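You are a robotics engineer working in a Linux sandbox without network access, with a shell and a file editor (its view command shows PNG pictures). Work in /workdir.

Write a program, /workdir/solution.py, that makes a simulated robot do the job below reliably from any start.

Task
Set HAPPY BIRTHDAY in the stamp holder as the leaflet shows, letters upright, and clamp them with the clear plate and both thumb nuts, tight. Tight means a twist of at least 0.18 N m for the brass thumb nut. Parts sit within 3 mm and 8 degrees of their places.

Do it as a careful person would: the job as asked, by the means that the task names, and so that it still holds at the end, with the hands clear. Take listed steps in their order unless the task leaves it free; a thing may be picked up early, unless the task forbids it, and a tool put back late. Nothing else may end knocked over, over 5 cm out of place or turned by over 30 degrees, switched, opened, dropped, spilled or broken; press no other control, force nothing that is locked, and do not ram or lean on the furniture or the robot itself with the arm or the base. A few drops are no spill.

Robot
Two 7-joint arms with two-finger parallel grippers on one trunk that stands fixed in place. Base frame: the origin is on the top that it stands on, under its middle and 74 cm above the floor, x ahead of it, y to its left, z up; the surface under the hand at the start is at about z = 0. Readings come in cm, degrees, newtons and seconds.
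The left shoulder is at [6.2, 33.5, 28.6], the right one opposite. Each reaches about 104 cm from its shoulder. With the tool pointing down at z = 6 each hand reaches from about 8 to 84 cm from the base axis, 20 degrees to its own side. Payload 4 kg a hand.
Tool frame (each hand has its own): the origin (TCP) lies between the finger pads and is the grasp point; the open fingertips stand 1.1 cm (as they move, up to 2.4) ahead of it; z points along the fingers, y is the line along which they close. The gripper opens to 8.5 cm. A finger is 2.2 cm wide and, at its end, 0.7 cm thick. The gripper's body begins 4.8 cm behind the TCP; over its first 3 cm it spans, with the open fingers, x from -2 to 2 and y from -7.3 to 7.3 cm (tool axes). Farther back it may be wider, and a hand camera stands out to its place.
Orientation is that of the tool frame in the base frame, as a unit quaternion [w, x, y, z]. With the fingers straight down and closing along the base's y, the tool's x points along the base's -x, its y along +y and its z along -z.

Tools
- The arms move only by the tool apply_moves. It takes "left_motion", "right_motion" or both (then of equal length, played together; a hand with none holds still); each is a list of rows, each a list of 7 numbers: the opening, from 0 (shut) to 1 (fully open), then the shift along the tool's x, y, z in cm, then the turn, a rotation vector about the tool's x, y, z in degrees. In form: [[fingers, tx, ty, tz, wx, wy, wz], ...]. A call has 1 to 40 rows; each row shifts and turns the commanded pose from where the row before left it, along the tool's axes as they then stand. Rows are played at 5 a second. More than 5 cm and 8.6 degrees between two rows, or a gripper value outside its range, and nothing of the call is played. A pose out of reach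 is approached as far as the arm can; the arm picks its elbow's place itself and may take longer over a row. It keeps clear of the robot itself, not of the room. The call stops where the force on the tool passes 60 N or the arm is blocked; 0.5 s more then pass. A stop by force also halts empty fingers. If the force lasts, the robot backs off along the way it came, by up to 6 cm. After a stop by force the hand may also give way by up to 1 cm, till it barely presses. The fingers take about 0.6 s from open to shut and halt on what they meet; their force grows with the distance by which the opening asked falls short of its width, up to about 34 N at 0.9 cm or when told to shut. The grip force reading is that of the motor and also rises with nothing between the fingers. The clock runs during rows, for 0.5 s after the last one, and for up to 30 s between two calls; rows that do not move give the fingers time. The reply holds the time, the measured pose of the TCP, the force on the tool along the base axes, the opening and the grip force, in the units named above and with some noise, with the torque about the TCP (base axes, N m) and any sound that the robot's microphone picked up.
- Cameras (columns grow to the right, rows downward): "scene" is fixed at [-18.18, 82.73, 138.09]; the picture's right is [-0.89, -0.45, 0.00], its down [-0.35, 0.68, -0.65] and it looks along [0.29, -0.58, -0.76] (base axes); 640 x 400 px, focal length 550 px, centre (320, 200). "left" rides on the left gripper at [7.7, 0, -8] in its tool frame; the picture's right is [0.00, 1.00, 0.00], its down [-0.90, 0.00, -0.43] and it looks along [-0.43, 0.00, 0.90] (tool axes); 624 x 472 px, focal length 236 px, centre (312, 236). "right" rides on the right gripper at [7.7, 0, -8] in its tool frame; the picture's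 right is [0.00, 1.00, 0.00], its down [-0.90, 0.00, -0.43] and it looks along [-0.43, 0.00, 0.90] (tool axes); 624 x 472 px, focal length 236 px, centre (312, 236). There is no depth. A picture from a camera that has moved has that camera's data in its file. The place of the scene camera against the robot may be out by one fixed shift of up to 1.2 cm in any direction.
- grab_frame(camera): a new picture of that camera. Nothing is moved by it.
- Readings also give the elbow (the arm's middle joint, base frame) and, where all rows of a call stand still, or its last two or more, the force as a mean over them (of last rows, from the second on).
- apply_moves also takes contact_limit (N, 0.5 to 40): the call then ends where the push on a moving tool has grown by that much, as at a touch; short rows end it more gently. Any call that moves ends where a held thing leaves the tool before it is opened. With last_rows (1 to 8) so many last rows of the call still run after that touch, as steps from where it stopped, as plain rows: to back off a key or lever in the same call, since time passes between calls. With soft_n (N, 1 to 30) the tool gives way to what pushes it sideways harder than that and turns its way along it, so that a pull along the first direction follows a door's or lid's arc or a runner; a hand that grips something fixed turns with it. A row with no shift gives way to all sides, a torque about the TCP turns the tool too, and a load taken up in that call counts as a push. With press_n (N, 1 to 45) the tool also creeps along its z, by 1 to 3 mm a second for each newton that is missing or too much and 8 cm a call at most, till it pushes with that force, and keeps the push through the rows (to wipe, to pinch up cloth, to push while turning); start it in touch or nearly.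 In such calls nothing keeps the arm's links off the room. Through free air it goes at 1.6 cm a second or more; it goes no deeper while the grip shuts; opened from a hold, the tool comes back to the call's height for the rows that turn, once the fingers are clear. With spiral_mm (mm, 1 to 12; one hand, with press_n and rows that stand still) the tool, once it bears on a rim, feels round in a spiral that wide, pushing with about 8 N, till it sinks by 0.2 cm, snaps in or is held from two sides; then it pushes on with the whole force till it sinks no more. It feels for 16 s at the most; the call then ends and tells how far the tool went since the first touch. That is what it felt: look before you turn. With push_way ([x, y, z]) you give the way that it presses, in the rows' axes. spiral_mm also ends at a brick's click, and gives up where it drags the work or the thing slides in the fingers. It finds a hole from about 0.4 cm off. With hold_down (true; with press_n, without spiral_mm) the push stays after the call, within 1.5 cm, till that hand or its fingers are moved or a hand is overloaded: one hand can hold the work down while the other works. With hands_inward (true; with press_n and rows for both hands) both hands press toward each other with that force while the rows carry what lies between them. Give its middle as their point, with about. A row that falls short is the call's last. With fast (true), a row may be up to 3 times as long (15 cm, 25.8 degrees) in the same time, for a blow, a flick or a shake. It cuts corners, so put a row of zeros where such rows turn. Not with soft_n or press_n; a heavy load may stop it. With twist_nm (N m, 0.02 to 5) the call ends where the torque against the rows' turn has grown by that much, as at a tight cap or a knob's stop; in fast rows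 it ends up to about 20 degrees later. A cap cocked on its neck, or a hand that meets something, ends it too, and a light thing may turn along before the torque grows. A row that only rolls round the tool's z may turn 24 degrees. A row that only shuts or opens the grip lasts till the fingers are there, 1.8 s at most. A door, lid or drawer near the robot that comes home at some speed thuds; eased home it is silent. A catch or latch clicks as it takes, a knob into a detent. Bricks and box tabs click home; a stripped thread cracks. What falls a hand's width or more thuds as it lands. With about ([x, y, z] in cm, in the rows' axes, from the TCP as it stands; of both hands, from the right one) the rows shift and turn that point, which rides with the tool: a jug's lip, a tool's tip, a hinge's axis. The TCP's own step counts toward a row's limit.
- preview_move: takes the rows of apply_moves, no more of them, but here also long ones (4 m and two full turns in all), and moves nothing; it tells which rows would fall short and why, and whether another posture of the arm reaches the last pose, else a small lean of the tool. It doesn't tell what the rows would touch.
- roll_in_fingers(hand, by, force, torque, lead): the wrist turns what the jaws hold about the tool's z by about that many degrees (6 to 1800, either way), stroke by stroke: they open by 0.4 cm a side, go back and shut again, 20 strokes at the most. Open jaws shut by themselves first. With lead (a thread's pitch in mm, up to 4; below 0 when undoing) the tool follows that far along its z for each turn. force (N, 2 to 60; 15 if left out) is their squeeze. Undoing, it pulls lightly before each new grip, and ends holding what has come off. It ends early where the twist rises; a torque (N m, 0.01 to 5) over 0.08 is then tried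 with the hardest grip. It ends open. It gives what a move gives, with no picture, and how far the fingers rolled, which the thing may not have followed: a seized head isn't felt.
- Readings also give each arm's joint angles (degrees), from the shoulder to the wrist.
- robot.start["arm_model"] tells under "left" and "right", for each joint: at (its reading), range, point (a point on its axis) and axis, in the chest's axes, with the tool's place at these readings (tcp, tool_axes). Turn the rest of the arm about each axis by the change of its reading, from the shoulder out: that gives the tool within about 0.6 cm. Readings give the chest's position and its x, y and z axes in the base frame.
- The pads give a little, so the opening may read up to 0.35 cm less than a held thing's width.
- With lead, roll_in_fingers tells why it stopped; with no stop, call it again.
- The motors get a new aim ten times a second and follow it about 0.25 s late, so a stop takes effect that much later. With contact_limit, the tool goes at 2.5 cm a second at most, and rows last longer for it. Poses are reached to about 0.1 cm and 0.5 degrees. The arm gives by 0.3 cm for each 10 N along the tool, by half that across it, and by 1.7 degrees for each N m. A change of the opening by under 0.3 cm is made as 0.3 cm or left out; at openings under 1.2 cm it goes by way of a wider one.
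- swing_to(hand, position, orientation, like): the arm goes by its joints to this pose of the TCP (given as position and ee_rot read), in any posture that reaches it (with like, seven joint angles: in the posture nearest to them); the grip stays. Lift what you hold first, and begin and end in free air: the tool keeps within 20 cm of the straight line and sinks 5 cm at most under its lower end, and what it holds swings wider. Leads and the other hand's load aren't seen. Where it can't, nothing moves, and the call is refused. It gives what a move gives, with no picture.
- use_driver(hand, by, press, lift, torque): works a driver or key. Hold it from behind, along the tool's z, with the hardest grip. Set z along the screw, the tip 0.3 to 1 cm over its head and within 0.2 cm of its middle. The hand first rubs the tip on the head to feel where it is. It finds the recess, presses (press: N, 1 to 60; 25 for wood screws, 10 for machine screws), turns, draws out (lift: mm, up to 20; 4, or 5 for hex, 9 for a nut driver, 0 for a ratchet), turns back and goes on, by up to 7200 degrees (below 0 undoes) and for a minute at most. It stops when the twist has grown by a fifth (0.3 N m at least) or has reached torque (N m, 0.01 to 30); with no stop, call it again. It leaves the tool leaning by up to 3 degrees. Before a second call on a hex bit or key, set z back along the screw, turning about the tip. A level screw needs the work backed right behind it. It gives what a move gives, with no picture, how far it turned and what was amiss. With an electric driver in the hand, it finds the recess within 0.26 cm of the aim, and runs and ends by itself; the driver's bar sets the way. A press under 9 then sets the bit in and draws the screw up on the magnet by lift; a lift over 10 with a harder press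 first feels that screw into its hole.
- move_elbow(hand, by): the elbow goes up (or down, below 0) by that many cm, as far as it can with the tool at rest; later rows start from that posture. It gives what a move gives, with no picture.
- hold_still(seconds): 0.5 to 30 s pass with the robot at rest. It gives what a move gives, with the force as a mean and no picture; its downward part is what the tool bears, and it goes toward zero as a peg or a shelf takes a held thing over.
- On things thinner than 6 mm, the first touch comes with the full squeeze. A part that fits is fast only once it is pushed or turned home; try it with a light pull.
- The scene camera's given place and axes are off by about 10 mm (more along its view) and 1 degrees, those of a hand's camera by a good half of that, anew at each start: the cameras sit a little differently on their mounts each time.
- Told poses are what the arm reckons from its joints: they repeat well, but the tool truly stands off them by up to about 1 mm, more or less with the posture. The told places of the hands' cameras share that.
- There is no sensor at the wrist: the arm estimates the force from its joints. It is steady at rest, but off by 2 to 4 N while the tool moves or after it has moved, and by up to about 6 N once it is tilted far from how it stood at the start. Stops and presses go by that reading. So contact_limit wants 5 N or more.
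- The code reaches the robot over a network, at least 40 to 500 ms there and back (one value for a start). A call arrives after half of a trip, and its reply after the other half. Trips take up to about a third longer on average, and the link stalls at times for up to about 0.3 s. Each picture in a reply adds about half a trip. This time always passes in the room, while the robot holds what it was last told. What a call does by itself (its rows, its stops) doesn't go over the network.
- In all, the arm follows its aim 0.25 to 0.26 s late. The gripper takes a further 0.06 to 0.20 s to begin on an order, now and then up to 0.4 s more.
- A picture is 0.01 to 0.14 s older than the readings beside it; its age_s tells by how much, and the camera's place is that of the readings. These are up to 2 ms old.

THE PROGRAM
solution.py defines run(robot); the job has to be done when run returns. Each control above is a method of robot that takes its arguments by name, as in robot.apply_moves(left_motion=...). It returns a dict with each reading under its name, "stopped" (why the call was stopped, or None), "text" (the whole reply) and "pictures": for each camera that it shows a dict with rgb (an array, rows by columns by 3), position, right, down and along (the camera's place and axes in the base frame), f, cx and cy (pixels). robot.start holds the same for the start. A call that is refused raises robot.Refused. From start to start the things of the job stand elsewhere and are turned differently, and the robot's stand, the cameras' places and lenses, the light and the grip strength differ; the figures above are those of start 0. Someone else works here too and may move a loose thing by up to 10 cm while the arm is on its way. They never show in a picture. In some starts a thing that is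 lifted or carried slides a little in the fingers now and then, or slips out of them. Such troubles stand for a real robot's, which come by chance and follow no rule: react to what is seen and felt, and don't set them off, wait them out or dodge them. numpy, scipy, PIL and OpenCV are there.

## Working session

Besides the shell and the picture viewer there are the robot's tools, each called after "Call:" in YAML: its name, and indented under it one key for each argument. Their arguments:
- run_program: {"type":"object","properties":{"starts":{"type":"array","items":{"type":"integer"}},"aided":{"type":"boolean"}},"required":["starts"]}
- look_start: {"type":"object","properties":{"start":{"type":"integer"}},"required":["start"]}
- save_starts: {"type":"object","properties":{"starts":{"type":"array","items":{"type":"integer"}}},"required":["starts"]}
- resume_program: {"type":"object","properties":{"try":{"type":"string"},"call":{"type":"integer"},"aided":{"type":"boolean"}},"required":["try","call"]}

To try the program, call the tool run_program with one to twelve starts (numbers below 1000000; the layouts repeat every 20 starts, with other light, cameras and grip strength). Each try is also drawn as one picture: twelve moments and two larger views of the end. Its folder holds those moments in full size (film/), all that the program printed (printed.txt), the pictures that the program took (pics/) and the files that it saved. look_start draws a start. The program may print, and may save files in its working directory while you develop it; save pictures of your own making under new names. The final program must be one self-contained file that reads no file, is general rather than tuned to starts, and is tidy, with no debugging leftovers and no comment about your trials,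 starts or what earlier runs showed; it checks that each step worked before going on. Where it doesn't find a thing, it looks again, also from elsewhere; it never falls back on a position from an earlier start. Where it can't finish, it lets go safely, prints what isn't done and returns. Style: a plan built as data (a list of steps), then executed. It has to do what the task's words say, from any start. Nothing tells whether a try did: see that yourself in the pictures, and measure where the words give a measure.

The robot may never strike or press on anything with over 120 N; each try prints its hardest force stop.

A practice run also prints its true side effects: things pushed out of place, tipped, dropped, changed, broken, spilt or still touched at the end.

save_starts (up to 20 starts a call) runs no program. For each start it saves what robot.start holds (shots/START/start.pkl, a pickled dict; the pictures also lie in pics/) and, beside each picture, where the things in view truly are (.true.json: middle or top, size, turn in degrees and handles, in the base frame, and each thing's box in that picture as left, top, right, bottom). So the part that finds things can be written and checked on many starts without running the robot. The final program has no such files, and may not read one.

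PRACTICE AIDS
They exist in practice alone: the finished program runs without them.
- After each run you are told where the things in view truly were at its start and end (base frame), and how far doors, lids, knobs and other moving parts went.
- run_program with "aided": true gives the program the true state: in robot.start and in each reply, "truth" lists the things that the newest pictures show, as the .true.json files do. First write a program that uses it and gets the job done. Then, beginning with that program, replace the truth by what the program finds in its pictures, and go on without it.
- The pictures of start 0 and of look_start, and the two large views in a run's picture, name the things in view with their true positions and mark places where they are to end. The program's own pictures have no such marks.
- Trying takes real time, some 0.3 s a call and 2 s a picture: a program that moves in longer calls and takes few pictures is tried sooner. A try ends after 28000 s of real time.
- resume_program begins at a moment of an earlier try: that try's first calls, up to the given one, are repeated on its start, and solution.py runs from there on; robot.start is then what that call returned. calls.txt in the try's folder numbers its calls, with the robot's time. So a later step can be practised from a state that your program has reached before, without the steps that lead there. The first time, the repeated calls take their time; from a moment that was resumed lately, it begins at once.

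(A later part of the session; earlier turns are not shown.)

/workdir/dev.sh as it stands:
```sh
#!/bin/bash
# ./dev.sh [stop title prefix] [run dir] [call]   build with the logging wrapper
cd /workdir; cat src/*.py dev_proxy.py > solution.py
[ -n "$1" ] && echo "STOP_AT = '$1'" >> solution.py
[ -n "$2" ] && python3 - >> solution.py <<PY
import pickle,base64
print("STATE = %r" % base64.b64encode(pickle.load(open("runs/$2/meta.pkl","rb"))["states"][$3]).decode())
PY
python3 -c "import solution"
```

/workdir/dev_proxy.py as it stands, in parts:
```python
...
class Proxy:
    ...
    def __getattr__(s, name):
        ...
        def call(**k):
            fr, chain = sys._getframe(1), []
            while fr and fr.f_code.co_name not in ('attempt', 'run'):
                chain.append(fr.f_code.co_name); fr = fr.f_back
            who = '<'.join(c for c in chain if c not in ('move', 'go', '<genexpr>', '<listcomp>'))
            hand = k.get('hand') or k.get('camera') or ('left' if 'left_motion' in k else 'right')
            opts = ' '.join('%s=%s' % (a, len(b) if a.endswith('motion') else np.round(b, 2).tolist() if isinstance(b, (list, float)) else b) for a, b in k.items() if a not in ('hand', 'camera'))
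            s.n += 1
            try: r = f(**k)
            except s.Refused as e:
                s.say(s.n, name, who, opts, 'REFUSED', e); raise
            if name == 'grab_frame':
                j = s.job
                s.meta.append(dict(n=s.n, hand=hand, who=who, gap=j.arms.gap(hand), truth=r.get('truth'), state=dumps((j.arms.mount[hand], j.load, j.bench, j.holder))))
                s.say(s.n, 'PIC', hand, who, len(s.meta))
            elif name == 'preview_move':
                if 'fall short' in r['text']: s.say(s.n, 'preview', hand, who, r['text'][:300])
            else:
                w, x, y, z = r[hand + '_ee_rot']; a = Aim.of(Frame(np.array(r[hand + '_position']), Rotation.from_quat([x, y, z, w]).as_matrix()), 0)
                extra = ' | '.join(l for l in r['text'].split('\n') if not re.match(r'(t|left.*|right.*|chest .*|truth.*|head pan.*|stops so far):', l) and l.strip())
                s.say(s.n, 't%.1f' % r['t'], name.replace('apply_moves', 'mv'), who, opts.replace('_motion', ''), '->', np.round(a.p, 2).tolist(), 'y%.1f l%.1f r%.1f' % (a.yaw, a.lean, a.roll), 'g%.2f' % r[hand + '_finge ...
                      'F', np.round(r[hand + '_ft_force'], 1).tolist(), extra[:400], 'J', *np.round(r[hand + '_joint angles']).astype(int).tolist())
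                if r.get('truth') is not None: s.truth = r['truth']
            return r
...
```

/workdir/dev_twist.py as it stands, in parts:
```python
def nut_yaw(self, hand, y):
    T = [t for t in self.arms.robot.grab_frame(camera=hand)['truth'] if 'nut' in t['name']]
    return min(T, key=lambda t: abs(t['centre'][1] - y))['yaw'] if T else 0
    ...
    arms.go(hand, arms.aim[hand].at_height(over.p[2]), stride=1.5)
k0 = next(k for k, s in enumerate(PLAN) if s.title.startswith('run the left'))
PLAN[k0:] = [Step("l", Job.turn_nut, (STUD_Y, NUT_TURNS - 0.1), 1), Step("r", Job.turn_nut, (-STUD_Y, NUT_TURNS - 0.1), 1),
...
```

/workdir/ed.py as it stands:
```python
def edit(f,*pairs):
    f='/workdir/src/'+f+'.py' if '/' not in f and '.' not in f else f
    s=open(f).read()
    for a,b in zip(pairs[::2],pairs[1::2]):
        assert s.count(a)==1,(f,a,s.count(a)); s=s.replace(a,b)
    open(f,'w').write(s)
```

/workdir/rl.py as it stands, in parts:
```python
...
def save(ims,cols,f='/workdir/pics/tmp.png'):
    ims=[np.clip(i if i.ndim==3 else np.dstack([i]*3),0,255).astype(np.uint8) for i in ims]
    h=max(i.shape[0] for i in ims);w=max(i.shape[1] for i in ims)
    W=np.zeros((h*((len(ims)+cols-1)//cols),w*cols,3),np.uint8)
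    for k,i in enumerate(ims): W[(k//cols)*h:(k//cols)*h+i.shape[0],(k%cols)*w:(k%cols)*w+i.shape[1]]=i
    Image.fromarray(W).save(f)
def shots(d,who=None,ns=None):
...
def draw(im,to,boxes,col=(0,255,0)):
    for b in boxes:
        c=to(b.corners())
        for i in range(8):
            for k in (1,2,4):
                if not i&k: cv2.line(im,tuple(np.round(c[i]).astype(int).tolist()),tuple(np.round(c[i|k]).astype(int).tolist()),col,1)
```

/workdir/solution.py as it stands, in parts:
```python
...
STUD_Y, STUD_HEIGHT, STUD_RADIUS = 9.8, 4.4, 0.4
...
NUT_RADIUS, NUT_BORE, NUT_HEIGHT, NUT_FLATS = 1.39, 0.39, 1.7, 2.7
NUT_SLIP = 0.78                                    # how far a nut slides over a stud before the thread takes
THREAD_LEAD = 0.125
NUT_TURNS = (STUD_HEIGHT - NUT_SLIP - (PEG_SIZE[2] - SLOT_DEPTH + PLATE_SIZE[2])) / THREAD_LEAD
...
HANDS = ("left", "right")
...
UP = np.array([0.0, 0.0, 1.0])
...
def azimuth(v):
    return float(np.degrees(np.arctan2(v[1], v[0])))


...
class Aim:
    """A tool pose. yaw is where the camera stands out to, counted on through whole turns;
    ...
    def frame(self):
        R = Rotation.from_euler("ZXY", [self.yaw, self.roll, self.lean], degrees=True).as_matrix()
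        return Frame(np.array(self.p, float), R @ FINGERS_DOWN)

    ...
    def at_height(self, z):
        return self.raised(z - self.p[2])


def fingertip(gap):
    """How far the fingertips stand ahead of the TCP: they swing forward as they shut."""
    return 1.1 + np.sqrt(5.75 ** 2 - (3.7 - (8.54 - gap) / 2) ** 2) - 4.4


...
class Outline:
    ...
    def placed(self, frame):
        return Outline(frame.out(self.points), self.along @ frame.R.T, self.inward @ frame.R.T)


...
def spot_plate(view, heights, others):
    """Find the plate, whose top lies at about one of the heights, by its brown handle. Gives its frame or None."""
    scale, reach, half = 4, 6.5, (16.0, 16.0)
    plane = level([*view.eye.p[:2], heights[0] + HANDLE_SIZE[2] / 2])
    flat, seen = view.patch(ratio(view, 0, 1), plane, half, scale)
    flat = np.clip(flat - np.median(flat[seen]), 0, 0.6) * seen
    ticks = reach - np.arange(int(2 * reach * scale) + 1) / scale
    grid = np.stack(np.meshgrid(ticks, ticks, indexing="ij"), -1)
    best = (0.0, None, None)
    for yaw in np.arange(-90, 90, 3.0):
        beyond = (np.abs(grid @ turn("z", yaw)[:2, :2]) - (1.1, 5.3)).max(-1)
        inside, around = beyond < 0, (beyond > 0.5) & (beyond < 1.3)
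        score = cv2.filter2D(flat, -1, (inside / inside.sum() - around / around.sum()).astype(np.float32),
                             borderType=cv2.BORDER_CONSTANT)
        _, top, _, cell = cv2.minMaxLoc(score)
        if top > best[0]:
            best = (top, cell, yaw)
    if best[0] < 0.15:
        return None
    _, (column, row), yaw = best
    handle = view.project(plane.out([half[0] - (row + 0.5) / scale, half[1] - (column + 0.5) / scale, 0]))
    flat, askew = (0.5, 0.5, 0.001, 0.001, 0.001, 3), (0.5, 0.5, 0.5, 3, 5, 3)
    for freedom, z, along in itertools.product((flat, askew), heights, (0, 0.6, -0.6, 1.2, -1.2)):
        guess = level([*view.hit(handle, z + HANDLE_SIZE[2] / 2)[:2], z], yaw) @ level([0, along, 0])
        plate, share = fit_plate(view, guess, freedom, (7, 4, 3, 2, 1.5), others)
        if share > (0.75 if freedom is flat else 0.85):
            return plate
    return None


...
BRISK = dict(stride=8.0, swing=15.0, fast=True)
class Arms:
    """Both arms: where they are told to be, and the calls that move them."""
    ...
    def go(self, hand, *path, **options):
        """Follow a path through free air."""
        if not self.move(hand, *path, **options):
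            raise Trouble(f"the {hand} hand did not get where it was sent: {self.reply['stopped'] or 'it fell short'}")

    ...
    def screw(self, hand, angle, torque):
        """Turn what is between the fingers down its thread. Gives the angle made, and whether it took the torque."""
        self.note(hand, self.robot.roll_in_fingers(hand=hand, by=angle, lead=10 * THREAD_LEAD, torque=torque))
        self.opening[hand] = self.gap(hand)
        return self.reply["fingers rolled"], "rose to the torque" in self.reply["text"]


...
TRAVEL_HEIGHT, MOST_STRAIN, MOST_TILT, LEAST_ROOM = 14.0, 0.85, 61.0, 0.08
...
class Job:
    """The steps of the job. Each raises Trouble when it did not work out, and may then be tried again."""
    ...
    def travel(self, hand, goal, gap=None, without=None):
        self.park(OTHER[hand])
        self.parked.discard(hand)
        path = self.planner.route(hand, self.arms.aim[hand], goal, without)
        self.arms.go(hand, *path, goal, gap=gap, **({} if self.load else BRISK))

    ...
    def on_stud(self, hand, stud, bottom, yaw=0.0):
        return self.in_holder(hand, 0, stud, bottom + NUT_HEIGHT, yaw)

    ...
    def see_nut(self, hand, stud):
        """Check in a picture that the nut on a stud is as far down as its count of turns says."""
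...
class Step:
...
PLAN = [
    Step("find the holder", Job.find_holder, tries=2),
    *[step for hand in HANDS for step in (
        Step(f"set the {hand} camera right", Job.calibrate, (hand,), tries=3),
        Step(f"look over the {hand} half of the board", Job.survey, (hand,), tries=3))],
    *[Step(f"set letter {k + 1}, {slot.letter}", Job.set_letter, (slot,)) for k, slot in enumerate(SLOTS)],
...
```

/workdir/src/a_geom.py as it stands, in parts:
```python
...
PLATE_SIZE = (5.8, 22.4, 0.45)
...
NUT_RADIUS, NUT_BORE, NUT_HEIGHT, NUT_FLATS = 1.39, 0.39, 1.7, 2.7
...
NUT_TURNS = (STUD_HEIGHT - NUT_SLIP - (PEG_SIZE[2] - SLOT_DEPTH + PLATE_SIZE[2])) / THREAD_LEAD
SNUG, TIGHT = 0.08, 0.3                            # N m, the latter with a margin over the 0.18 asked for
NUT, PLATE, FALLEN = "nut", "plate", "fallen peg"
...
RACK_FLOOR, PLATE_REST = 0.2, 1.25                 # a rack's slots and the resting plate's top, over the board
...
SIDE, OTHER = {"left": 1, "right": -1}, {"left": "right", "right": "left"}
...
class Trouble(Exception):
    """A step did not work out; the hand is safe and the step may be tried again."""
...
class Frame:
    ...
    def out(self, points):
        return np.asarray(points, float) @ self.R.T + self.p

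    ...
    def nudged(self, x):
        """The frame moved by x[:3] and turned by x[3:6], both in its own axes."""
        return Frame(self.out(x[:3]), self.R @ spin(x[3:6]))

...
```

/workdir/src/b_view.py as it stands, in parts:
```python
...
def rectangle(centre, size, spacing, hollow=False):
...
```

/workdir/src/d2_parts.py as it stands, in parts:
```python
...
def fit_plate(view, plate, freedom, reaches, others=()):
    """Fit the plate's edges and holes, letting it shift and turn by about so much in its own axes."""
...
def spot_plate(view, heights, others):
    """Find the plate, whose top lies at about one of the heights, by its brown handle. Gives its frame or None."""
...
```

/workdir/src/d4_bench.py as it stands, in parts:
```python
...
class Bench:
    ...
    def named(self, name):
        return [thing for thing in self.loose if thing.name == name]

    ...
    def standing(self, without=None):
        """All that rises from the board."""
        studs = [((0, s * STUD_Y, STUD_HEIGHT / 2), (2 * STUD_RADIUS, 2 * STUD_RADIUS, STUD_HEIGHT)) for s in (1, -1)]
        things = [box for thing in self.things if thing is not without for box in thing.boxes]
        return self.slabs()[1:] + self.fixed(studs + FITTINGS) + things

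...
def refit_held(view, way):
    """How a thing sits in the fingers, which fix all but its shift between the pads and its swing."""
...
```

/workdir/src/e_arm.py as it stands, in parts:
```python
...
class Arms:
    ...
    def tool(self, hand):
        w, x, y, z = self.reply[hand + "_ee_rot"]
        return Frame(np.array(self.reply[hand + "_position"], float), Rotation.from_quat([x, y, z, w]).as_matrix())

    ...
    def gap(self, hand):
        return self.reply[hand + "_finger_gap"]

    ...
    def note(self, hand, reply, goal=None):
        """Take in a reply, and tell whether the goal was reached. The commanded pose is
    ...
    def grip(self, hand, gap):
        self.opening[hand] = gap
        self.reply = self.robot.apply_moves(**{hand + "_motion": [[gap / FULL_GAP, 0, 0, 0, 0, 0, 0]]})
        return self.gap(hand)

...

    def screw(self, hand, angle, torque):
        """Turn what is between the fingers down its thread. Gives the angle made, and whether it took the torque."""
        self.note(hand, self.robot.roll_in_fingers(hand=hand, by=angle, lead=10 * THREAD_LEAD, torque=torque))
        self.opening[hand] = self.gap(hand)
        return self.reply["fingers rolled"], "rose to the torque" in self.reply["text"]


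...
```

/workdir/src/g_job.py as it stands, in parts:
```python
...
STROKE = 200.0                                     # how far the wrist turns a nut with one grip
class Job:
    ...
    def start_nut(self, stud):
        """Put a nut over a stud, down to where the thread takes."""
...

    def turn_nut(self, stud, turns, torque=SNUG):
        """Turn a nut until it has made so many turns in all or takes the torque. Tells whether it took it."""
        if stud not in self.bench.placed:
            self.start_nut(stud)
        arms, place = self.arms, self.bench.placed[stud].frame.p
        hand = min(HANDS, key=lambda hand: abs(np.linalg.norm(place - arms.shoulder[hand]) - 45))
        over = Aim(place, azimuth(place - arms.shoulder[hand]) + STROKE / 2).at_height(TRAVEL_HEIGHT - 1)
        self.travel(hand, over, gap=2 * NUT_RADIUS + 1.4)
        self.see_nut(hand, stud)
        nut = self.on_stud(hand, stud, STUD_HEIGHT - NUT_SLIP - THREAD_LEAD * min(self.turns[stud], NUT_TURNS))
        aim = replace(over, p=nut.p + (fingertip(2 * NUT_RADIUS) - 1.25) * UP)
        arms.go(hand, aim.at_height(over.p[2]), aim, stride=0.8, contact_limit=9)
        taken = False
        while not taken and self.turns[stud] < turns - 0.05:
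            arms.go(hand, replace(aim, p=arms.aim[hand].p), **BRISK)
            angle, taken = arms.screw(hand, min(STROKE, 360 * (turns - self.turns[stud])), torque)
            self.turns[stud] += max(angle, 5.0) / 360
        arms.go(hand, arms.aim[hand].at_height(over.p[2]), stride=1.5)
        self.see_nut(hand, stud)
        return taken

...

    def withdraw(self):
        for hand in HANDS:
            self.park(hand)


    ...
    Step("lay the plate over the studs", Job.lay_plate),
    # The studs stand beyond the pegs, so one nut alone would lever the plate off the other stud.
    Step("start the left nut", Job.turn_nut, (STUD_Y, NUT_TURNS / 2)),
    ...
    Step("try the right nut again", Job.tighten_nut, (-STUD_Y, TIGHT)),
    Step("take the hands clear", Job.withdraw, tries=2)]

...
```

Call:
resume_program:
  try: "016_start2015"
  call: 314
  aided: true

```text
start 2015: the program ran to its end; ended at 864 s after 190 calls; force stops 0; side effects: none; picture: runs/017_start2015/film.png
truly, at the start (base frame, cm): letter h peg middle [37.0, 12.2, 3.5], turned -155.0 degrees; letter a peg middle [36.6, -42.3, 3.5], turned 78.0 degrees; letter p peg middle [27.6, -20.9, 3.5], turned 150.0 degrees; letter p peg middle [42.2, -40.0, 3.5], turned -87.0 degrees; letter y peg middle [38.6, 15.8, 3.5], turned -169.0 degrees; letter b peg middle [44.1, -13.0, 3.5], turned 87.0 degrees; letter i peg middle [43.7, 27.0, 3.5], turned -64.0 degrees; letter r peg middle [37.4, -21.7, 3.5], turned 125.0 degrees; letter t peg middle [27.5, 14.6, 3.7], turned -90.0 degrees; letter h peg middle [38.8, -38.5, 3.5], turned -66.0 degrees; letter d peg middle [28.2, 32.3, 3.5], turned 173.0 degrees; letter a peg middle [31.8, 11.5, 3.5], turned 92.0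 degrees; letter y peg middle [37.5, -25.9, 3.5], turned 67.0 degrees; clamp plate middle [38.5, -7.0, 4.0], turned -90.0 degrees; brass thumb nut middle [45.5, -6.2, 2.4], turned -66.0 degrees; brass thumb nut middle [44.1, -26.1, 2.4], turned -126.0 degrees
truly, at the end (base frame, cm): letter h peg middle [28.9, -3.1, 3.6], turned -90.0 degrees; letter a peg middle [29.0, -5.1, 3.6], turned -90.0 degrees; letter p peg middle [28.9, -9.1, 3.6], turned -90.0 degrees; letter p peg middle [29.0, -7.1, 3.6], turned -90.0 degrees; letter y peg middle [25.1, -14.1, 3.6], turned -90.0 degrees; letter b peg middle [25.1, 0.0, 3.6], turned -90.0 degrees; letter i peg middle [25.2, -2.0, 3.6], turned -90.0 degrees; letter r peg middle [25.1, -4.0, 3.6], turned -90.0 degrees; letter t peg middle [25.2, -6.0, 3.6], turned -90.0 degrees; letter h peg middle [25.1, -8.1, 3.6], turned -90.0 degrees; letter d peg middle [25.1, -10.1, 3.6], turned -90.0 degrees; letter a peg middle [25.1, -12.1, 3.6], turned -90.0 degrees; letter y peg middle [28.9, -11.1, 3.6], turned -90.0 degrees; clamp plate middle [27.1, -7.1, 7.2], turned -90.0 degrees; brass thumb nut middle [27.0, 2.8, 6.9], turned -87.0 degrees; brass thumb nut middle [27.0, -16.8, 6.9], turned 173.0 degrees
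R right -0.05@0(4.19) -0.10@0(4.19) -0.04@0(4.19) -0.05@0(4.19) -0.09@0(4.19) total 2037
R right -0.09@0(2.67) -0.20@10(2.67) 0.02@20(2.67) -0.15@30(2.67) -0.11@41(2.67) -0.04@51(2.67) total 2089
L right -0.04@1(2.79) -0.11@10(2.79) -0.01@21(2.79) 0.05@30(2.79) 0.10@41(2.79) 0.05@50(2.79) total 2087
R right -0.22@0(2.60) -0.12@10(2.60) -0.05@20(2.60) 0.01@30(2.60) -0.06@40(2.60) -0.17@50(2.60) total 2139
L right -0.01@0(2.76) -0.05@10(2.76) 0.05@20(2.76) -0.07@29(2.76) 0.07@39(2.76) 0.05@49(2.76) total 2135
R right 0.08@-4(2.60) 0.13@6(2.60) 0.02@16(2.60) 0.08@26(2.60) 0.01@36(2.60) 0.16@46(2.60) total 2185
L right -0.14@1(2.73) 0.22@9(2.73) 0.28@10(2.79) 0.05@10(2.76) -0.09@10(2.64) 0.42@13(2.60) total 2149
R right -0.33@-1(2.64) 0.23@4(2.60) 0.38@13(2.60) 0.20@22(2.60) 0.38@31(2.64) 0.09@33(2.73) total 2218
L right -0.20@-1(2.64) 0.42@0(2.67) 0.11@1(2.76) 0.20@1(2.79) -0.07@1(2.73) 0.23@1(2.57) total 2150
done, t=864 cpu=3
```

```bash
cd /workdir; python3 - <<'E'
s=open('dev_twist.py').read()
s=s[:s.index('k0 = next')]
s+='''
def roll(self, stud, torque, n=1):
    arms, place = self.arms, self.bench.placed[stud].frame.p
    hand = min(HANDS, key=lambda hand: abs(np.linalg.norm(place - arms.shoulder[hand]) - 45))
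    over = Aim(place, azimuth(place - arms.shoulder[hand]) + 100).at_height(TRAVEL_HEIGHT - 1)
    self.travel(hand, over, gap=2 * NUT_RADIUS + 1.4)
    self.see_nut(hand, stud)
    nut = self.on_stud(hand, stud, STUD_HEIGHT - NUT_SLIP - THREAD_LEAD * NUT_TURNS)
    aim = replace(over, p=nut.p + (fingertip(2 * NUT_RADIUS) - 1.25) * UP)
    arms.go(hand, aim.at_height(over.p[2]), aim, stride=0.8, contact_limit=9)
    for k in range(n):
        y0 = nut_yaw(self, hand, place[1])
        arms.go(hand, replace(aim, p=arms.aim[hand].p), **BRISK); t0 = arms.reply['t']
        angle, taken = arms.screw(hand, 200, torque)
        d = (y0 - nut_yaw(self, hand, place[1]) + 30) % 360 - 30
        self.turns[stud] += d / 360
        print('L' if stud > 0 else 'R', torque, 'rolled', angle, 'true', d, 'total %d' % (360 * self.turns[stud]), '%.0fs' % (arms.reply['t'] - t0), [l for l in arms.reply['text'].split('\\n') if 'stopped' in l or 'sound' in l])
    arms.go(hand, arms.aim[hand].at_height(over.p[2]), stride=1.5)
k0 = next(k for k, s in enumerate(PLAN) if s.title.startswith('run the left'))
PLAN[k0:] = [Step("l", Job.turn_nut, (STUD_Y, NUT_TURNS + 0.1), 1), Step("r", Job.turn_nut, (-STUD_Y, NUT_TURNS + 0.1), 1)] + [
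    Step("roll", roll, (s, t, n), 1) for t, n in ((0.3, 1), (0.45, 2), (0.6, 1)) for s in (STUD_Y, -STUD_Y)] + [Step("probe", probe, (s, 5, 7), 1) for s in (-STUD_Y, STUD_Y)]
'''
open('dev_twist.py','w').write(s)
E
./dev.sh "" 016_start2015 314; cat dev_twist.py >> solution.py; python3 -c "import solution"
```

```text
(no output)
```

Call:
resume_program:
  try: "016_start2015"
  call: 314
  aided: true

```text
start 2015: the program ran to its end; ended at 926 s after 118 calls; force stops 0; side effects: none; picture: runs/018_start2015/film.png
truly, at the start (base frame, cm): letter h peg middle [37.0, 12.2, 3.5], turned -155.0 degrees; letter a peg middle [36.6, -42.3, 3.5], turned 78.0 degrees; letter p peg middle [27.6, -20.9, 3.5], turned 150.0 degrees; letter p peg middle [42.2, -40.0, 3.5], turned -87.0 degrees; letter y peg middle [38.6, 15.8, 3.5], turned -169.0 degrees; letter b peg middle [44.1, -13.0, 3.5], turned 87.0 degrees; letter i peg middle [43.7, 27.0, 3.5], turned -64.0 degrees; letter r peg middle [37.4, -21.7, 3.5], turned 125.0 degrees; letter t peg middle [27.5, 14.6, 3.7], turned -90.0 degrees; letter h peg middle [38.8, -38.5, 3.5], turned -66.0 degrees; letter d peg middle [28.2, 32.3, 3.5], turned 173.0 degrees; letter a peg middle [31.8, 11.5, 3.5], turned 92.0 degrees; letter y peg middle [37.5, -25.9, 3.5], turned 67.0 degrees; clamp plate middle [38.5, -7.0, 4.0], turned -90.0 degrees; brass thumb nut middle [45.5, -6.2, 2.4], turned -66.0 degrees; brass thumb nut middle [44.1, -26.1, 2.4], turned -126.0 degrees
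truly, at the end (base frame, cm): letter h peg middle [28.9, -3.1, 3.6], turned -90.0 degrees; letter a peg middle [29.0, -5.1, 3.6], turned -90.0 degrees; letter p peg middle [28.9, -9.1, 3.6], turned -91.0 degrees; letter p peg middle [29.0, -7.1, 3.6], turned -90.0 degrees; letter y peg middle [25.1, -14.1, 3.6], turned -90.0 degrees; letter b peg middle [25.2, 0.0, 3.6], turned -90.0 degrees; letter i peg middle [25.2, -2.0, 3.6], turned -90.0 degrees; letter r peg middle [25.2, -4.1, 3.6], turned -90.0 degrees; letter t peg middle [25.2, -6.0, 3.6], turned -91.0 degrees; letter h peg middle [25.2, -8.1, 3.6], turned -90.0 degrees; letter d peg middle [25.1, -10.1, 3.6], turned -91.0 degrees; letter a peg middle [25.1, -12.1, 3.6], turned -91.0 degrees; letter y peg middle [28.9, -11.1, 3.6], turned -91.0 degrees; clamp plate middle [27.0, -7.1, 7.2], turned -90.0 degrees; brass thumb nut middle [27.1, 2.8, 6.9], turned -134.0 degrees; brass thumb nut middle [26.9, -16.8, 6.9], turned -157.0 degrees
L 0.3 rolled 71.0 true 82.0 total 2191 14s ['stopped: the twist at the wrist rose to the torque asked for']
R 0.3 rolled 17.0 true 29.0 total 2122 13s ['stopped: the twist at the wrist rose to the torque asked for']
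L 0.45 rolled 200.0 true 4.0 total 2195 12s []
L 0.45 rolled 1.0 true 1.0 total 2196 11s ['stopped: the twist at the wrist rose to the torque asked for']
R 0.45 rolled 200.0 true 59.0 total 2181 12s []
R 0.45 rolled 1.0 true 1.0 total 2182 12s ['stopped: the twist at the wrist rose to the torque asked for']
L 0.6 rolled 200.0 true 2.0 total 2198 10s []
R 0.6 rolled 200.0 true 3.0 total 2186 12s []
R right -0.14@0(2.67) 0.27@0(2.57) 0.37@1(2.67) 0.37@2(2.76) 0.27@2(2.79) 0.22@2(2.79) total 2188
L right -0.11@0(2.67) 0.20@0(2.60) 0.27@0(2.67) 0.30@0(2.76) 0.05@0(2.79) 0.07@0(2.76) total 2198
done, t=926 cpu=2
```

```bash
cd /workdir; python3 - <<'E'
from ed import edit
s=open('src/g_job.py').read()
a=s.index('    def turn_nut('); b=s.index('    def withdraw(')
s=s[:a]+'''    def reach_nut(self, stud):
        """Bring a hand's open fingers round the nut on a stud. Gives the hand and the yaw at which strokes begin."""
        arms, place = self.arms, self.bench.placed[stud].frame.p
        hand = min(HANDS, key=lambda hand: abs(np.linalg.norm(place - arms.shoulder[hand]) - 45))
        over = Aim(place, azimuth(place - arms.shoulder[hand]) + STROKE / 2).at_height(TRAVEL_HEIGHT - 1)
        self.travel(hand, over, gap=NUT_GAP)
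        self.see_nut(hand, stud)
        nut = self.on_stud(hand, stud, STUD_HEIGHT - NUT_SLIP - THREAD_LEAD * self.turns[stud])
        aim = replace(over, p=nut.p + (fingertip(NUT_FLATS) - 1.25) * UP)
        arms.go(hand, aim.at_height(over.p[2]), aim, stride=0.8, contact_limit=9)
        return hand, aim.yaw

    def leave_nut(self, hand, stud):
        self.arms.go(hand, self.arms.aim[hand].at_height(TRAVEL_HEIGHT - 1), stride=1.5)
        self.see_nut(hand, stud)

    def run_nut_down(self, stud):
        """Turn a nut lightly until it touches the plate."""
        if stud not in self.bench.placed:
            self.start_nut(stud)
        (hand, yaw), arms, stopped = self.reach_nut(stud), self.arms, False
        while not stopped and self.turns[stud] < NUT_TURNS - 0.05:
            arms.go(hand, Aim(arms.aim[hand].p, yaw), **BRISK)
            angle, stopped = arms.screw(hand, min(STROKE, 360 * (NUT_TURNS - self.turns[stud])))
            self.turns[stud] += max(angle, 5.0) / 360
        self.leave_nut(hand, stud)
        if self.turns[stud] < NUT_TURNS - 1.5:
            raise Trouble("the nut sticks high over the plate")

    def tighten_nut(self, stud):
        """Turn a nut with the hardest grip until it stands, and check the twist that it bears."""
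        if self.turns[stud] < NUT_TURNS - 1.5:
            self.run_nut_down(stud)
        (hand, yaw), arms = self.reach_nut(stud), self.arms
        for _ in range(4):
            arms.go(hand, Aim(arms.aim[hand].p, yaw), **BRISK)
            twist = arms.wring(hand, STROKE)
            if twist >= TIGHT:
                return self.leave_nut(hand, stud)
        raise Trouble("the nut does not get tight")

'''+s[b:]
a=s.index('    # The studs stand beyond'); b=s.index('    Step("take the hands clear"')
s=s[:a]+'''    # The studs stand beyond the pegs, so tightening one nut alone would lever the plate off the other stud.
    *[Step(f"run the {side} nut down onto the plate", Job.run_nut_down, (SIDE[side] * STUD_Y,)) for side in SIDE],
    *[Step(f"{verb} the {side} nut", Job.tighten_nut, (SIDE[side] * STUD_Y,), tries=4)
      for verb in ("tighten", "re-tighten") for side in SIDE],
'''+s[b:]
open('src/g_job.py','w').write(s)
edit('e_arm','''    def screw(self, hand, angle, torque):
        """Turn what is between the fingers down its thread. Gives the angle made, and whether it took the torque."""
        self.note(hand, self.robot.roll_in_fingers(hand=hand, by=angle, lead=10 * THREAD_LEAD, torque=torque))
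        self.opening[hand] = self.gap(hand)
        return self.reply["fingers rolled"], "rose to the torque" in self.reply["text"]
''','''    def screw(self, hand, angle):
        """Turn the nut between the fingers down its thread. Gives the angle made, and whether the twist rose."""
        self.note(hand, self.robot.roll_in_fingers(hand=hand, by=angle, lead=10 * THREAD_LEAD, torque=SNUG))
        self.opening[hand] = self.gap(hand)
        return self.reply["fingers rolled"], "rose to the torque" in self.reply["text"]

    def wring(self, hand, angle):
        """Turn the nut between the fingers with the hardest grip, and let go. When it stands, the pads ride over
        its corners and their gap swings. Gives the twist that it bore then, or 0 if it turned all the way."""
        start, twists = self.aim[hand], []
        gaps = [self.grip(hand, 0.0)]
        for turned in np.arange(8.0, angle, 8.0):
            self.go(hand, Aim(self.aim[hand].p, start.yaw - turned), stride=2.0, swing=5.0)
            gaps.append(self.gap(hand))
            twists.append(self.reply[hand + "_moment"][2])
            stands = np.abs(np.diff(gaps[-10:])).sum() > 0.6
            if stands:
                break
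        self.grip(hand, NUT_GAP)
        return (max(twists[-9:]) - self.reply[hand + "_moment"][2]) * stands
''')
edit('a_geom','''SNUG, TIGHT = 0.08, 0.3                            # N m, the latter with a margin over the 0.18 asked for''','''NUT_GAP = NUT_FLATS + 1.5                          # the fingers' opening that clears a nut's corners
SNUG, TIGHT = 0.08, 0.25                           # N m, the latter with a margin over the 0.18 asked for''')
E
cat > t_hv.py <<'E'
from rl import *
ims=[]
for d,ns,name in (('016_start2019',[240,259],PLATE),('016_start2008',None,NUT),('016_start2014',None,NUT)):
  if ns is None:
    L=open('runs/'+d+'/log.txt').read().split('\n'); ns=[int(L[k-1].split()[0]) for k,l in enumerate(L) if l.startswith('-- trouble') and 'start_nut' in L[k-1]]
  for s in shots(d,ns=ns):
    v=s.view
    t=min(s.bench.named(name),key=lambda t:np.linalg.norm(t.frame.p-v.tool.p))
    print(d,s.n,s.who,np.round(t.frame.p,2),round(t.frame.yaw,1),[(x['centre'],x['yaw']) for x in s.truth if name in x['name']])
    im=v.rgb.copy(); draw(im,v.project,t.boxes); ims.append(im)
    if name==PLATE: print(fit_plate(v,t.frame,(0.3, 0.3, 0.001, 0.001, 0.001, 2), (6, 4, 2, 1.5),s.bench.standing(t))[1])
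save(ims,2)
E
python3 t_hv.py
```

```text
016_start2019 240 look<look<take<lay_plate [ 43.6  -11.97   2.84] 0.4 [([43.5, -12.0, 4.0], -90.0)]
0.4375
016_start2019 259 look<look<take<lay_plate [ 43.51 -11.99   2.63] 0.1 [([43.5, -12.0, 4.0], -90.0)]
0.5625
016_start2008 295 look<look<take<start_nut<turn_nut [ 36.52 -15.92   3.15] 0.0 [([22.0, 12.9, 7.3], -180.0), ([36.6, -9.9, 2.4], -95.0)]
016_start2014 251 look<look<take<start_nut<turn_nut [46.96  7.14  3.19] 0.0 [([45.5, 2.2, 2.4], -88.0), ([30.8, -16.5, 2.4], 17.0)]
```

View /workdir/pics/tmp.png

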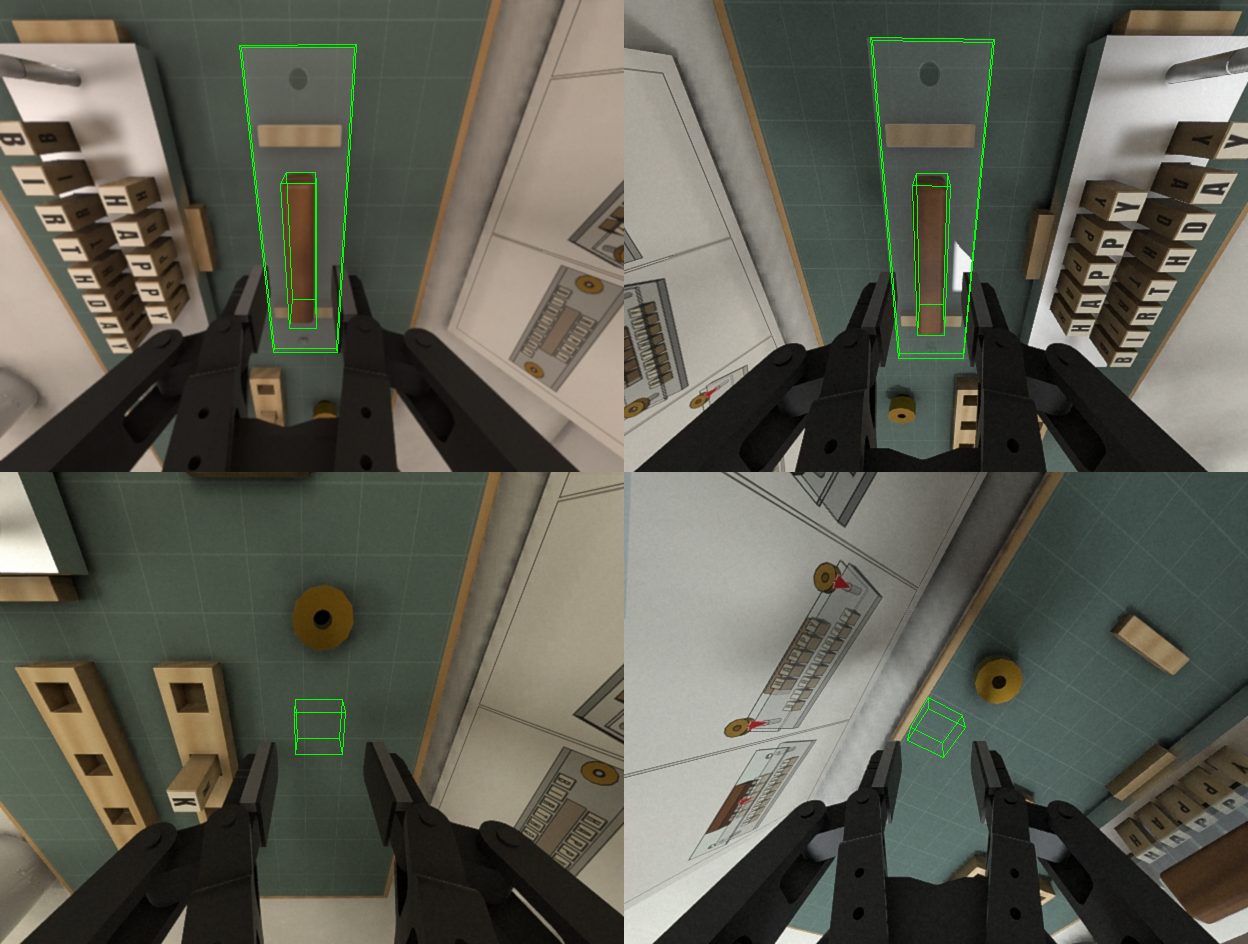

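```bash
cd /workdir && cat > t_pf.py <<'E'
from rl import *
import rl
old=fit_edges; last=[None]
def spy(parts,*a,**k):
    x,sh=old(parts,*a,**k); last[0]=' '.join('%.2f/%d'%(s,len(p[2].points)) for s,p in zip(sh,parts)); return x,sh
rl.fit_edges=spy
for d in sorted(glob.glob('runs/015*')+glob.glob('runs/016*')):
    d=os.path.basename(d); out=[]
    for s in shots(d,'lay_plate'):
        v=s.view
        T=[x for x in s.truth if 'plate' in x['name']]
        if 'look<take' in s.who:
            t=s.bench.named(PLATE)[0]
            f,sh=fit_plate(v,t.frame,(0.3, 0.3, 0.001, 0.001, 0.001, 2), (6, 4, 2, 1.5),s.bench.standing(t)); out.append('take '+last[0])
        elif 'bring' in s.who:
            f=v.tool@refit_held(v,s.load); out.append('held '+last[0])
    print(d[9:],' | '.join(out))
E
python3 t_pf.py
```

```text
0 take 1.00/102 0.83/48 | held 0.99/86 1.00/24 | held 0.90/86 0.62/24
1 take 1.00/107 0.96/48 | held 0.99/67 0.93/27 | held 0.97/66 0.54/26
11 take 0.99/103 0.96/48 | held 0.99/76 0.80/35 | held 0.89/76 0.77/35
13 
18 take 1.00/105 1.00/48 | held 0.99/72 1.00/24 | held 0.93/72 0.71/24
4 take 0.90/105 0.98/48 | held 0.96/72 1.00/24 | held 0.90/71 0.75/24
5 take 0.99/100 0.94/48 | held 0.98/86 0.93/27 | held 0.94/86 0.56/27
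6 take 0.99/106 1.00/48 | held 0.92/84 0.86/29 | held 0.98/85 0.52/29
2002 take 0.84/104 0.92/48 | held 0.88/75 0.40/35 | held 0.85/75 0.49/35
2007 take 0.98/101 1.00/48 | held 0.92/87 1.00/27 | held 0.94/86 0.85/27
2008 take 0.98/102 0.60/48 | held 0.97/68 1.00/24 | held 0.87/68 0.79/24
2010 take 1.00/102 0.90/48 | held 0.97/87 0.92/24 | held 0.99/86 0.58/24
2012 take 1.00/101 0.92/48 | held 1.00/75 1.00/24 | held 0.87/76 0.62/24
2013 take 0.92/106 0.92/48 | held 0.87/70 0.88/24 | held 0.91/70 0.62/24
2014 take 0.88/100 0.79/48 | held 0.84/86 0.90/31 | held 0.79/86 0.67/33
2015 take 0.92/105 0.98/41 | held 0.97/65 0.96/24 | held 0.86/65 0.79/24
2016 take 0.99/105 0.92/48 | held 1.00/67 0.96/24 | held 0.97/67 0.75/24
2019 take 0.89/102 0.44/48 | take 0.96/104 0.56/48 | take 0.95/102 0.29/48 | take 0.84/102 0.44/48 | take 0.99/101 0.50/48 | take 0.88/102 0.65/48 | held 0.95/85 1.00/24 | held 0.83/86 0.54/24
```

```bash
cd /workdir && python3 - <<'E'
from ed import edit
edit('d2_parts','''    """Fit the plate's edges and holes, letting it shift and turn by about so much in its own axes."""''',
'''    """Fit the plate's edges and holes, letting it shift and turn by about so much in its own axes.
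    Gives its frame and how well the edges and the clearer hole fit."""''',
'(rectangle(np.zeros(3), PLATE_SIZE, 0.4), holes[0] + holes[1]):','(rectangle(np.zeros(3), PLATE_SIZE, 0.4), *holes):',
'return plate.nudged(x), shares.min()','return plate.nudged(x), min(shares[0], shares[1:].max())')
E
python3 t_pf.py | cut -c1-200; cat > t_sp.py <<'E'
from rl import *
from multiprocessing import Pool
def f(d):
    d=os.path.basename(d); out=[]
    for s in shots(d,'survey'):
        T=[x for x in s.truth if 'plate' in x['name']]
        if PLATE in s.bench.placed or s.n>80: continue
        b=s.bench; others=[box for t in b.things if t.name!=PLATE for box in t.boxes]
        fr=spot_plate(s.view,(b.board+PLATE_REST,b.board+PLATE_SIZE[2]),others)
        out.append('-' if fr is None else '%.2f'%np.linalg.norm(fr.p-[*T[0]['centre'][:2],2.75]) if T else 'FALSE')
    return d,' '.join(out)
with Pool(8) as P:
    for r in P.map(f,sorted(glob.glob('runs/015*')+glob.glob('runs/016*'))): print(*r)
E
python3 t_sp.py
```

```text
0 take 1.00/102 0.96/24 0.71/24 | held 0.99/86 1.00/24 0.00/0 | held 0.90/86 0.62/24 0.00/0
1 take 1.00/107 1.00/24 0.92/24 | held 0.99/67 0.96/24 0.00/0 | held 0.97/66 0.67/21 0.00/0
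11 take 0.99/103 1.00/24 0.92/24 | held 0.99/76 1.00/24 0.00/0 | held 0.89/76 0.67/24 0.00/0
13 
18 take 1.00/105 1.00/24 1.00/24 | held 0.99/72 1.00/24 0.00/0 | held 0.93/72 0.71/24 0.00/0
4 take 0.90/105 0.96/24 1.00/24 | held 0.96/72 0.00/0 1.00/24 | held 0.90/71 0.00/0 0.75/24
5 take 0.99/100 1.00/24 0.88/24 | held 0.98/86 1.00/24 0.00/0 | held 0.94/86 0.62/24 0.00/0
6 take 0.99/106 1.00/24 1.00/24 | held 0.92/84 1.00/24 0.00/0 | held 0.98/85 0.62/24 0.00/0
2002 take 0.84/104 0.96/24 0.88/24 | held 0.79/75 0.96/24 0.00/0 | held 0.85/75 0.46/24 0.00/0
2007 take 0.98/101 1.00/24 1.00/24 | held 0.92/87 0.00/0 1.00/24 | held 0.94/86 0.00/0 0.83/24
2008 take 0.98/102 0.71/24 0.50/24 | held 0.97/68 1.00/24 0.00/0 | held 0.87/68 0.79/24 0.00/0
2010 take 1.00/102 1.00/24 0.79/24 | held 0.97/87 0.92/24 0.00/0 | held 0.99/86 0.58/24 0.00/0
2012 take 1.00/101 1.00/24 0.83/24 | held 1.00/75 1.00/24 0.00/0 | held 0.87/76 0.62/24 0.00/0
2013 take 0.92/106 0.88/24 0.96/24 | held 0.87/70 0.00/0 0.88/24 | held 0.91/70 0.00/0 0.62/24
2014 take 0.88/100 0.79/24 0.79/24 | held 0.97/86 0.00/0 0.88/24 | held 0.79/86 0.00/0 0.71/24
2015 take 0.92/105 0.94/17 1.00/24 | held 0.97/65 0.00/0 0.96/24 | held 0.86/65 0.00/0 0.79/24
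2016 take 0.99/105 1.00/24 0.83/24 | held 1.00/67 0.96/24 0.00/0 | held 0.97/67 0.75/24 0.00/0
2019 take 0.89/102 0.33/24 0.54/24 | take 0.96/104 0.12/24 1.00/24 | take 0.95/102 0.29/24 0.29/24 | take 0.84/102 0.83/24 0.04/24 | take 0.99/101 0.38/24 0.62/24 | take 0.88/102 0.29/24 1.00/24 | hel
015_start0 0.07 - - - - 0.13 - - - -
015_start1 0.06 - - - - 0.08 - - - -
015_start11 0.07 - - - - 0.07 - - - -
015_start13 0.05 - - - - 0.09 - - - -
015_start18 0.05 - - - - 0.11 - - - -
015_start4 0.07 - - - - 0.12 - - - -
015_start5 0.05 - - - - 0.15 - - - -
015_start6 0.03 - - - - 0.11 - - - -
016_start2002 0.09 - - - - 0.08 - - - -
016_start2007 0.13 - - - - 0.05 - - - -
016_start2008 0.08 - - - - 0.13 - - - -
016_start2010 0.04 - - - - 0.05 - - - -
016_start2012 0.02 - - - - 0.07 - - - -
016_start2013 0.10 - - - - 0.06 - - - -
016_start2014 0.12 - - - - 0.09 - - - -
016_start2015 0.08 - - - - 0.06 - - - -
016_start2016 0.06 - - - - 0.07 - - - -
016_start2019 0.13 - - - - 0.08 - - - -
```

```bash
cd /workdir && sed -i 's/(0.3, 0.3, 0.001, 0.001, 0.001, 2), (6, 4, 2, 1.5)/(0.3, 0.3, 0.1, 0.2, 0.001, 2), (6, 4, 2, 1.5)/' t_pf.py src/g_job.py && sed -i "s/out.append('take '+last\[0\])/out.append('take '+last[0]+' e'+str(np.round(f.p-[*T[0]['centre'][:2],2.75],2).tolist()))/; s/out.append('held '+last\[0\])/pass/" t_pf.py && python3 t_pf.py | sed 's/ | /\n     /g' | cut -c1-100
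```

```text
0 take 1.00/102 1.00/24 0.96/24 e[0.07, 0.07, -0.06]
1 take 1.00/107 1.00/24 0.92/24 e[0.05, -0.05, 0.01]
11 take 0.99/103 1.00/24 0.92/24 e[0.11, 0.02, -0.05]
13 
18 take 1.00/105 1.00/24 0.96/24 e[-0.06, 0.09, 0.04]
4 take 0.90/105 0.96/24 1.00/24 e[0.03, 0.04, -0.02]
5 take 0.99/100 1.00/24 0.92/24 e[-0.11, 0.12, -0.04]
6 take 0.99/106 1.00/24 1.00/24 e[0.01, 0.14, -0.03]
2002 take 0.89/104 0.92/24 0.88/24 e[0.04, 0.04, -0.05]
2007 take 0.98/101 1.00/24 1.00/24 e[0.06, 0.05, 0.01]
2008 take 1.00/102 1.00/24 1.00/24 e[-0.03, 0.12, -0.08]
2010 take 1.00/102 1.00/24 0.96/24 e[-0.02, 0.01, -0.03]
2012 take 1.00/101 1.00/24 0.96/24 e[0.09, 0.01, -0.04]
2013 take 0.90/106 0.92/24 0.96/24 e[-0.01, 0.08, -0.03]
2014 take 0.99/100 0.75/24 1.00/24 e[0.05, -0.07, -0.05]
2015 take 0.92/105 1.00/17 1.00/24 e[-0.02, -0.0, -0.1]
2016 take 0.99/105 1.00/24 1.00/24 e[0.05, 0.05, -0.03]
2019 take 0.98/102 1.00/24 0.88/24 e[0.01, 0.03, -0.1]
     take 0.91/104 1.00/24 1.00/24 e[0.07, 0.0, 0.06]
     take 1.00/102 1.00/24 1.00/24 e[-0.01, 0.02, -0.12]
     take 0.99/102 1.00/24 0.88/24 e[0.09, 0.01, 0.07]
     take 0.99/101 1.00/24 0.83/24 e[0.01, 0.03, -0.08]
     take 0.96/102 1.00/24 1.00/24 e[0.07, -0.01, 0.04]
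```

```bash
cd /workdir && python3 - <<'E'
from ed import edit
edit('d2_parts','flat, askew = (0.5, 0.5, 0.001, 0.001, 0.001, 3)','flat, askew = (0.5, 0.5, 0.1, 0.2, 0.001, 3)')
edit('dev_proxy.py',"'F', np.round(r[hand + '_ft_force'], 1).tolist(),","'F', np.round(r[hand + '_ft_force'], 1).tolist(), 'M%.2f' % r[hand + '_moment'][2],")
E
python3 t_sp.py | awk '{printf "%s; ", $0} END {print ""}' | sed 's/ - - - -//g'
cat > dev_twist.py <<'E'

def nut_yaw(self, hand, y):
    T = [t for t in self.arms.robot.grab_frame(camera=hand)['truth'] if 'nut' in t['name']]
    return min(T, key=lambda t: abs(t['centre'][1] - y))['yaw'] if T else 0
_wring = Arms.wring
def wring(self, hand, angle):
    y = self.aim[hand].p[1]; job = self.robot.job
    y0, n0 = nut_yaw(job, hand, y), self.robot.n
    twist = _wring(self, hand, angle)
    print('%s%d:%.2f@%d' % (hand[0], self.robot.n - n0, twist, (y0 - nut_yaw(job, hand, y) + 30) % 360 - 30), end=' ')
    return twist
Arms.wring = wring
E
./dev.sh; cat dev_twist.py >> solution.py; python3 -c "import solution"
```

```text
015_start0 0.07 0.22; 015_start1 0.16 0.26; 015_start11 0.48 0.31; 015_start13 0.06 0.20; 015_start18 0.04 0.14; 015_start4 0.07 0.14; 015_start5 0.05 0.45; 015_start6 0.04 0.29; 016_start2002 0.26 0.63; 016_start2007 0.21 0.07; 016_start2008 0.08 0.20; 016_start2010 0.02 0.04; 016_start2012 0.43 0.26; 016_start2013 0.50 0.07; 016_start2014 0.19 0.31; 016_start2015 0.11 0.44; 016_start2016 0.07 0.40; 016_start2019 0.33 0.30; 
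```

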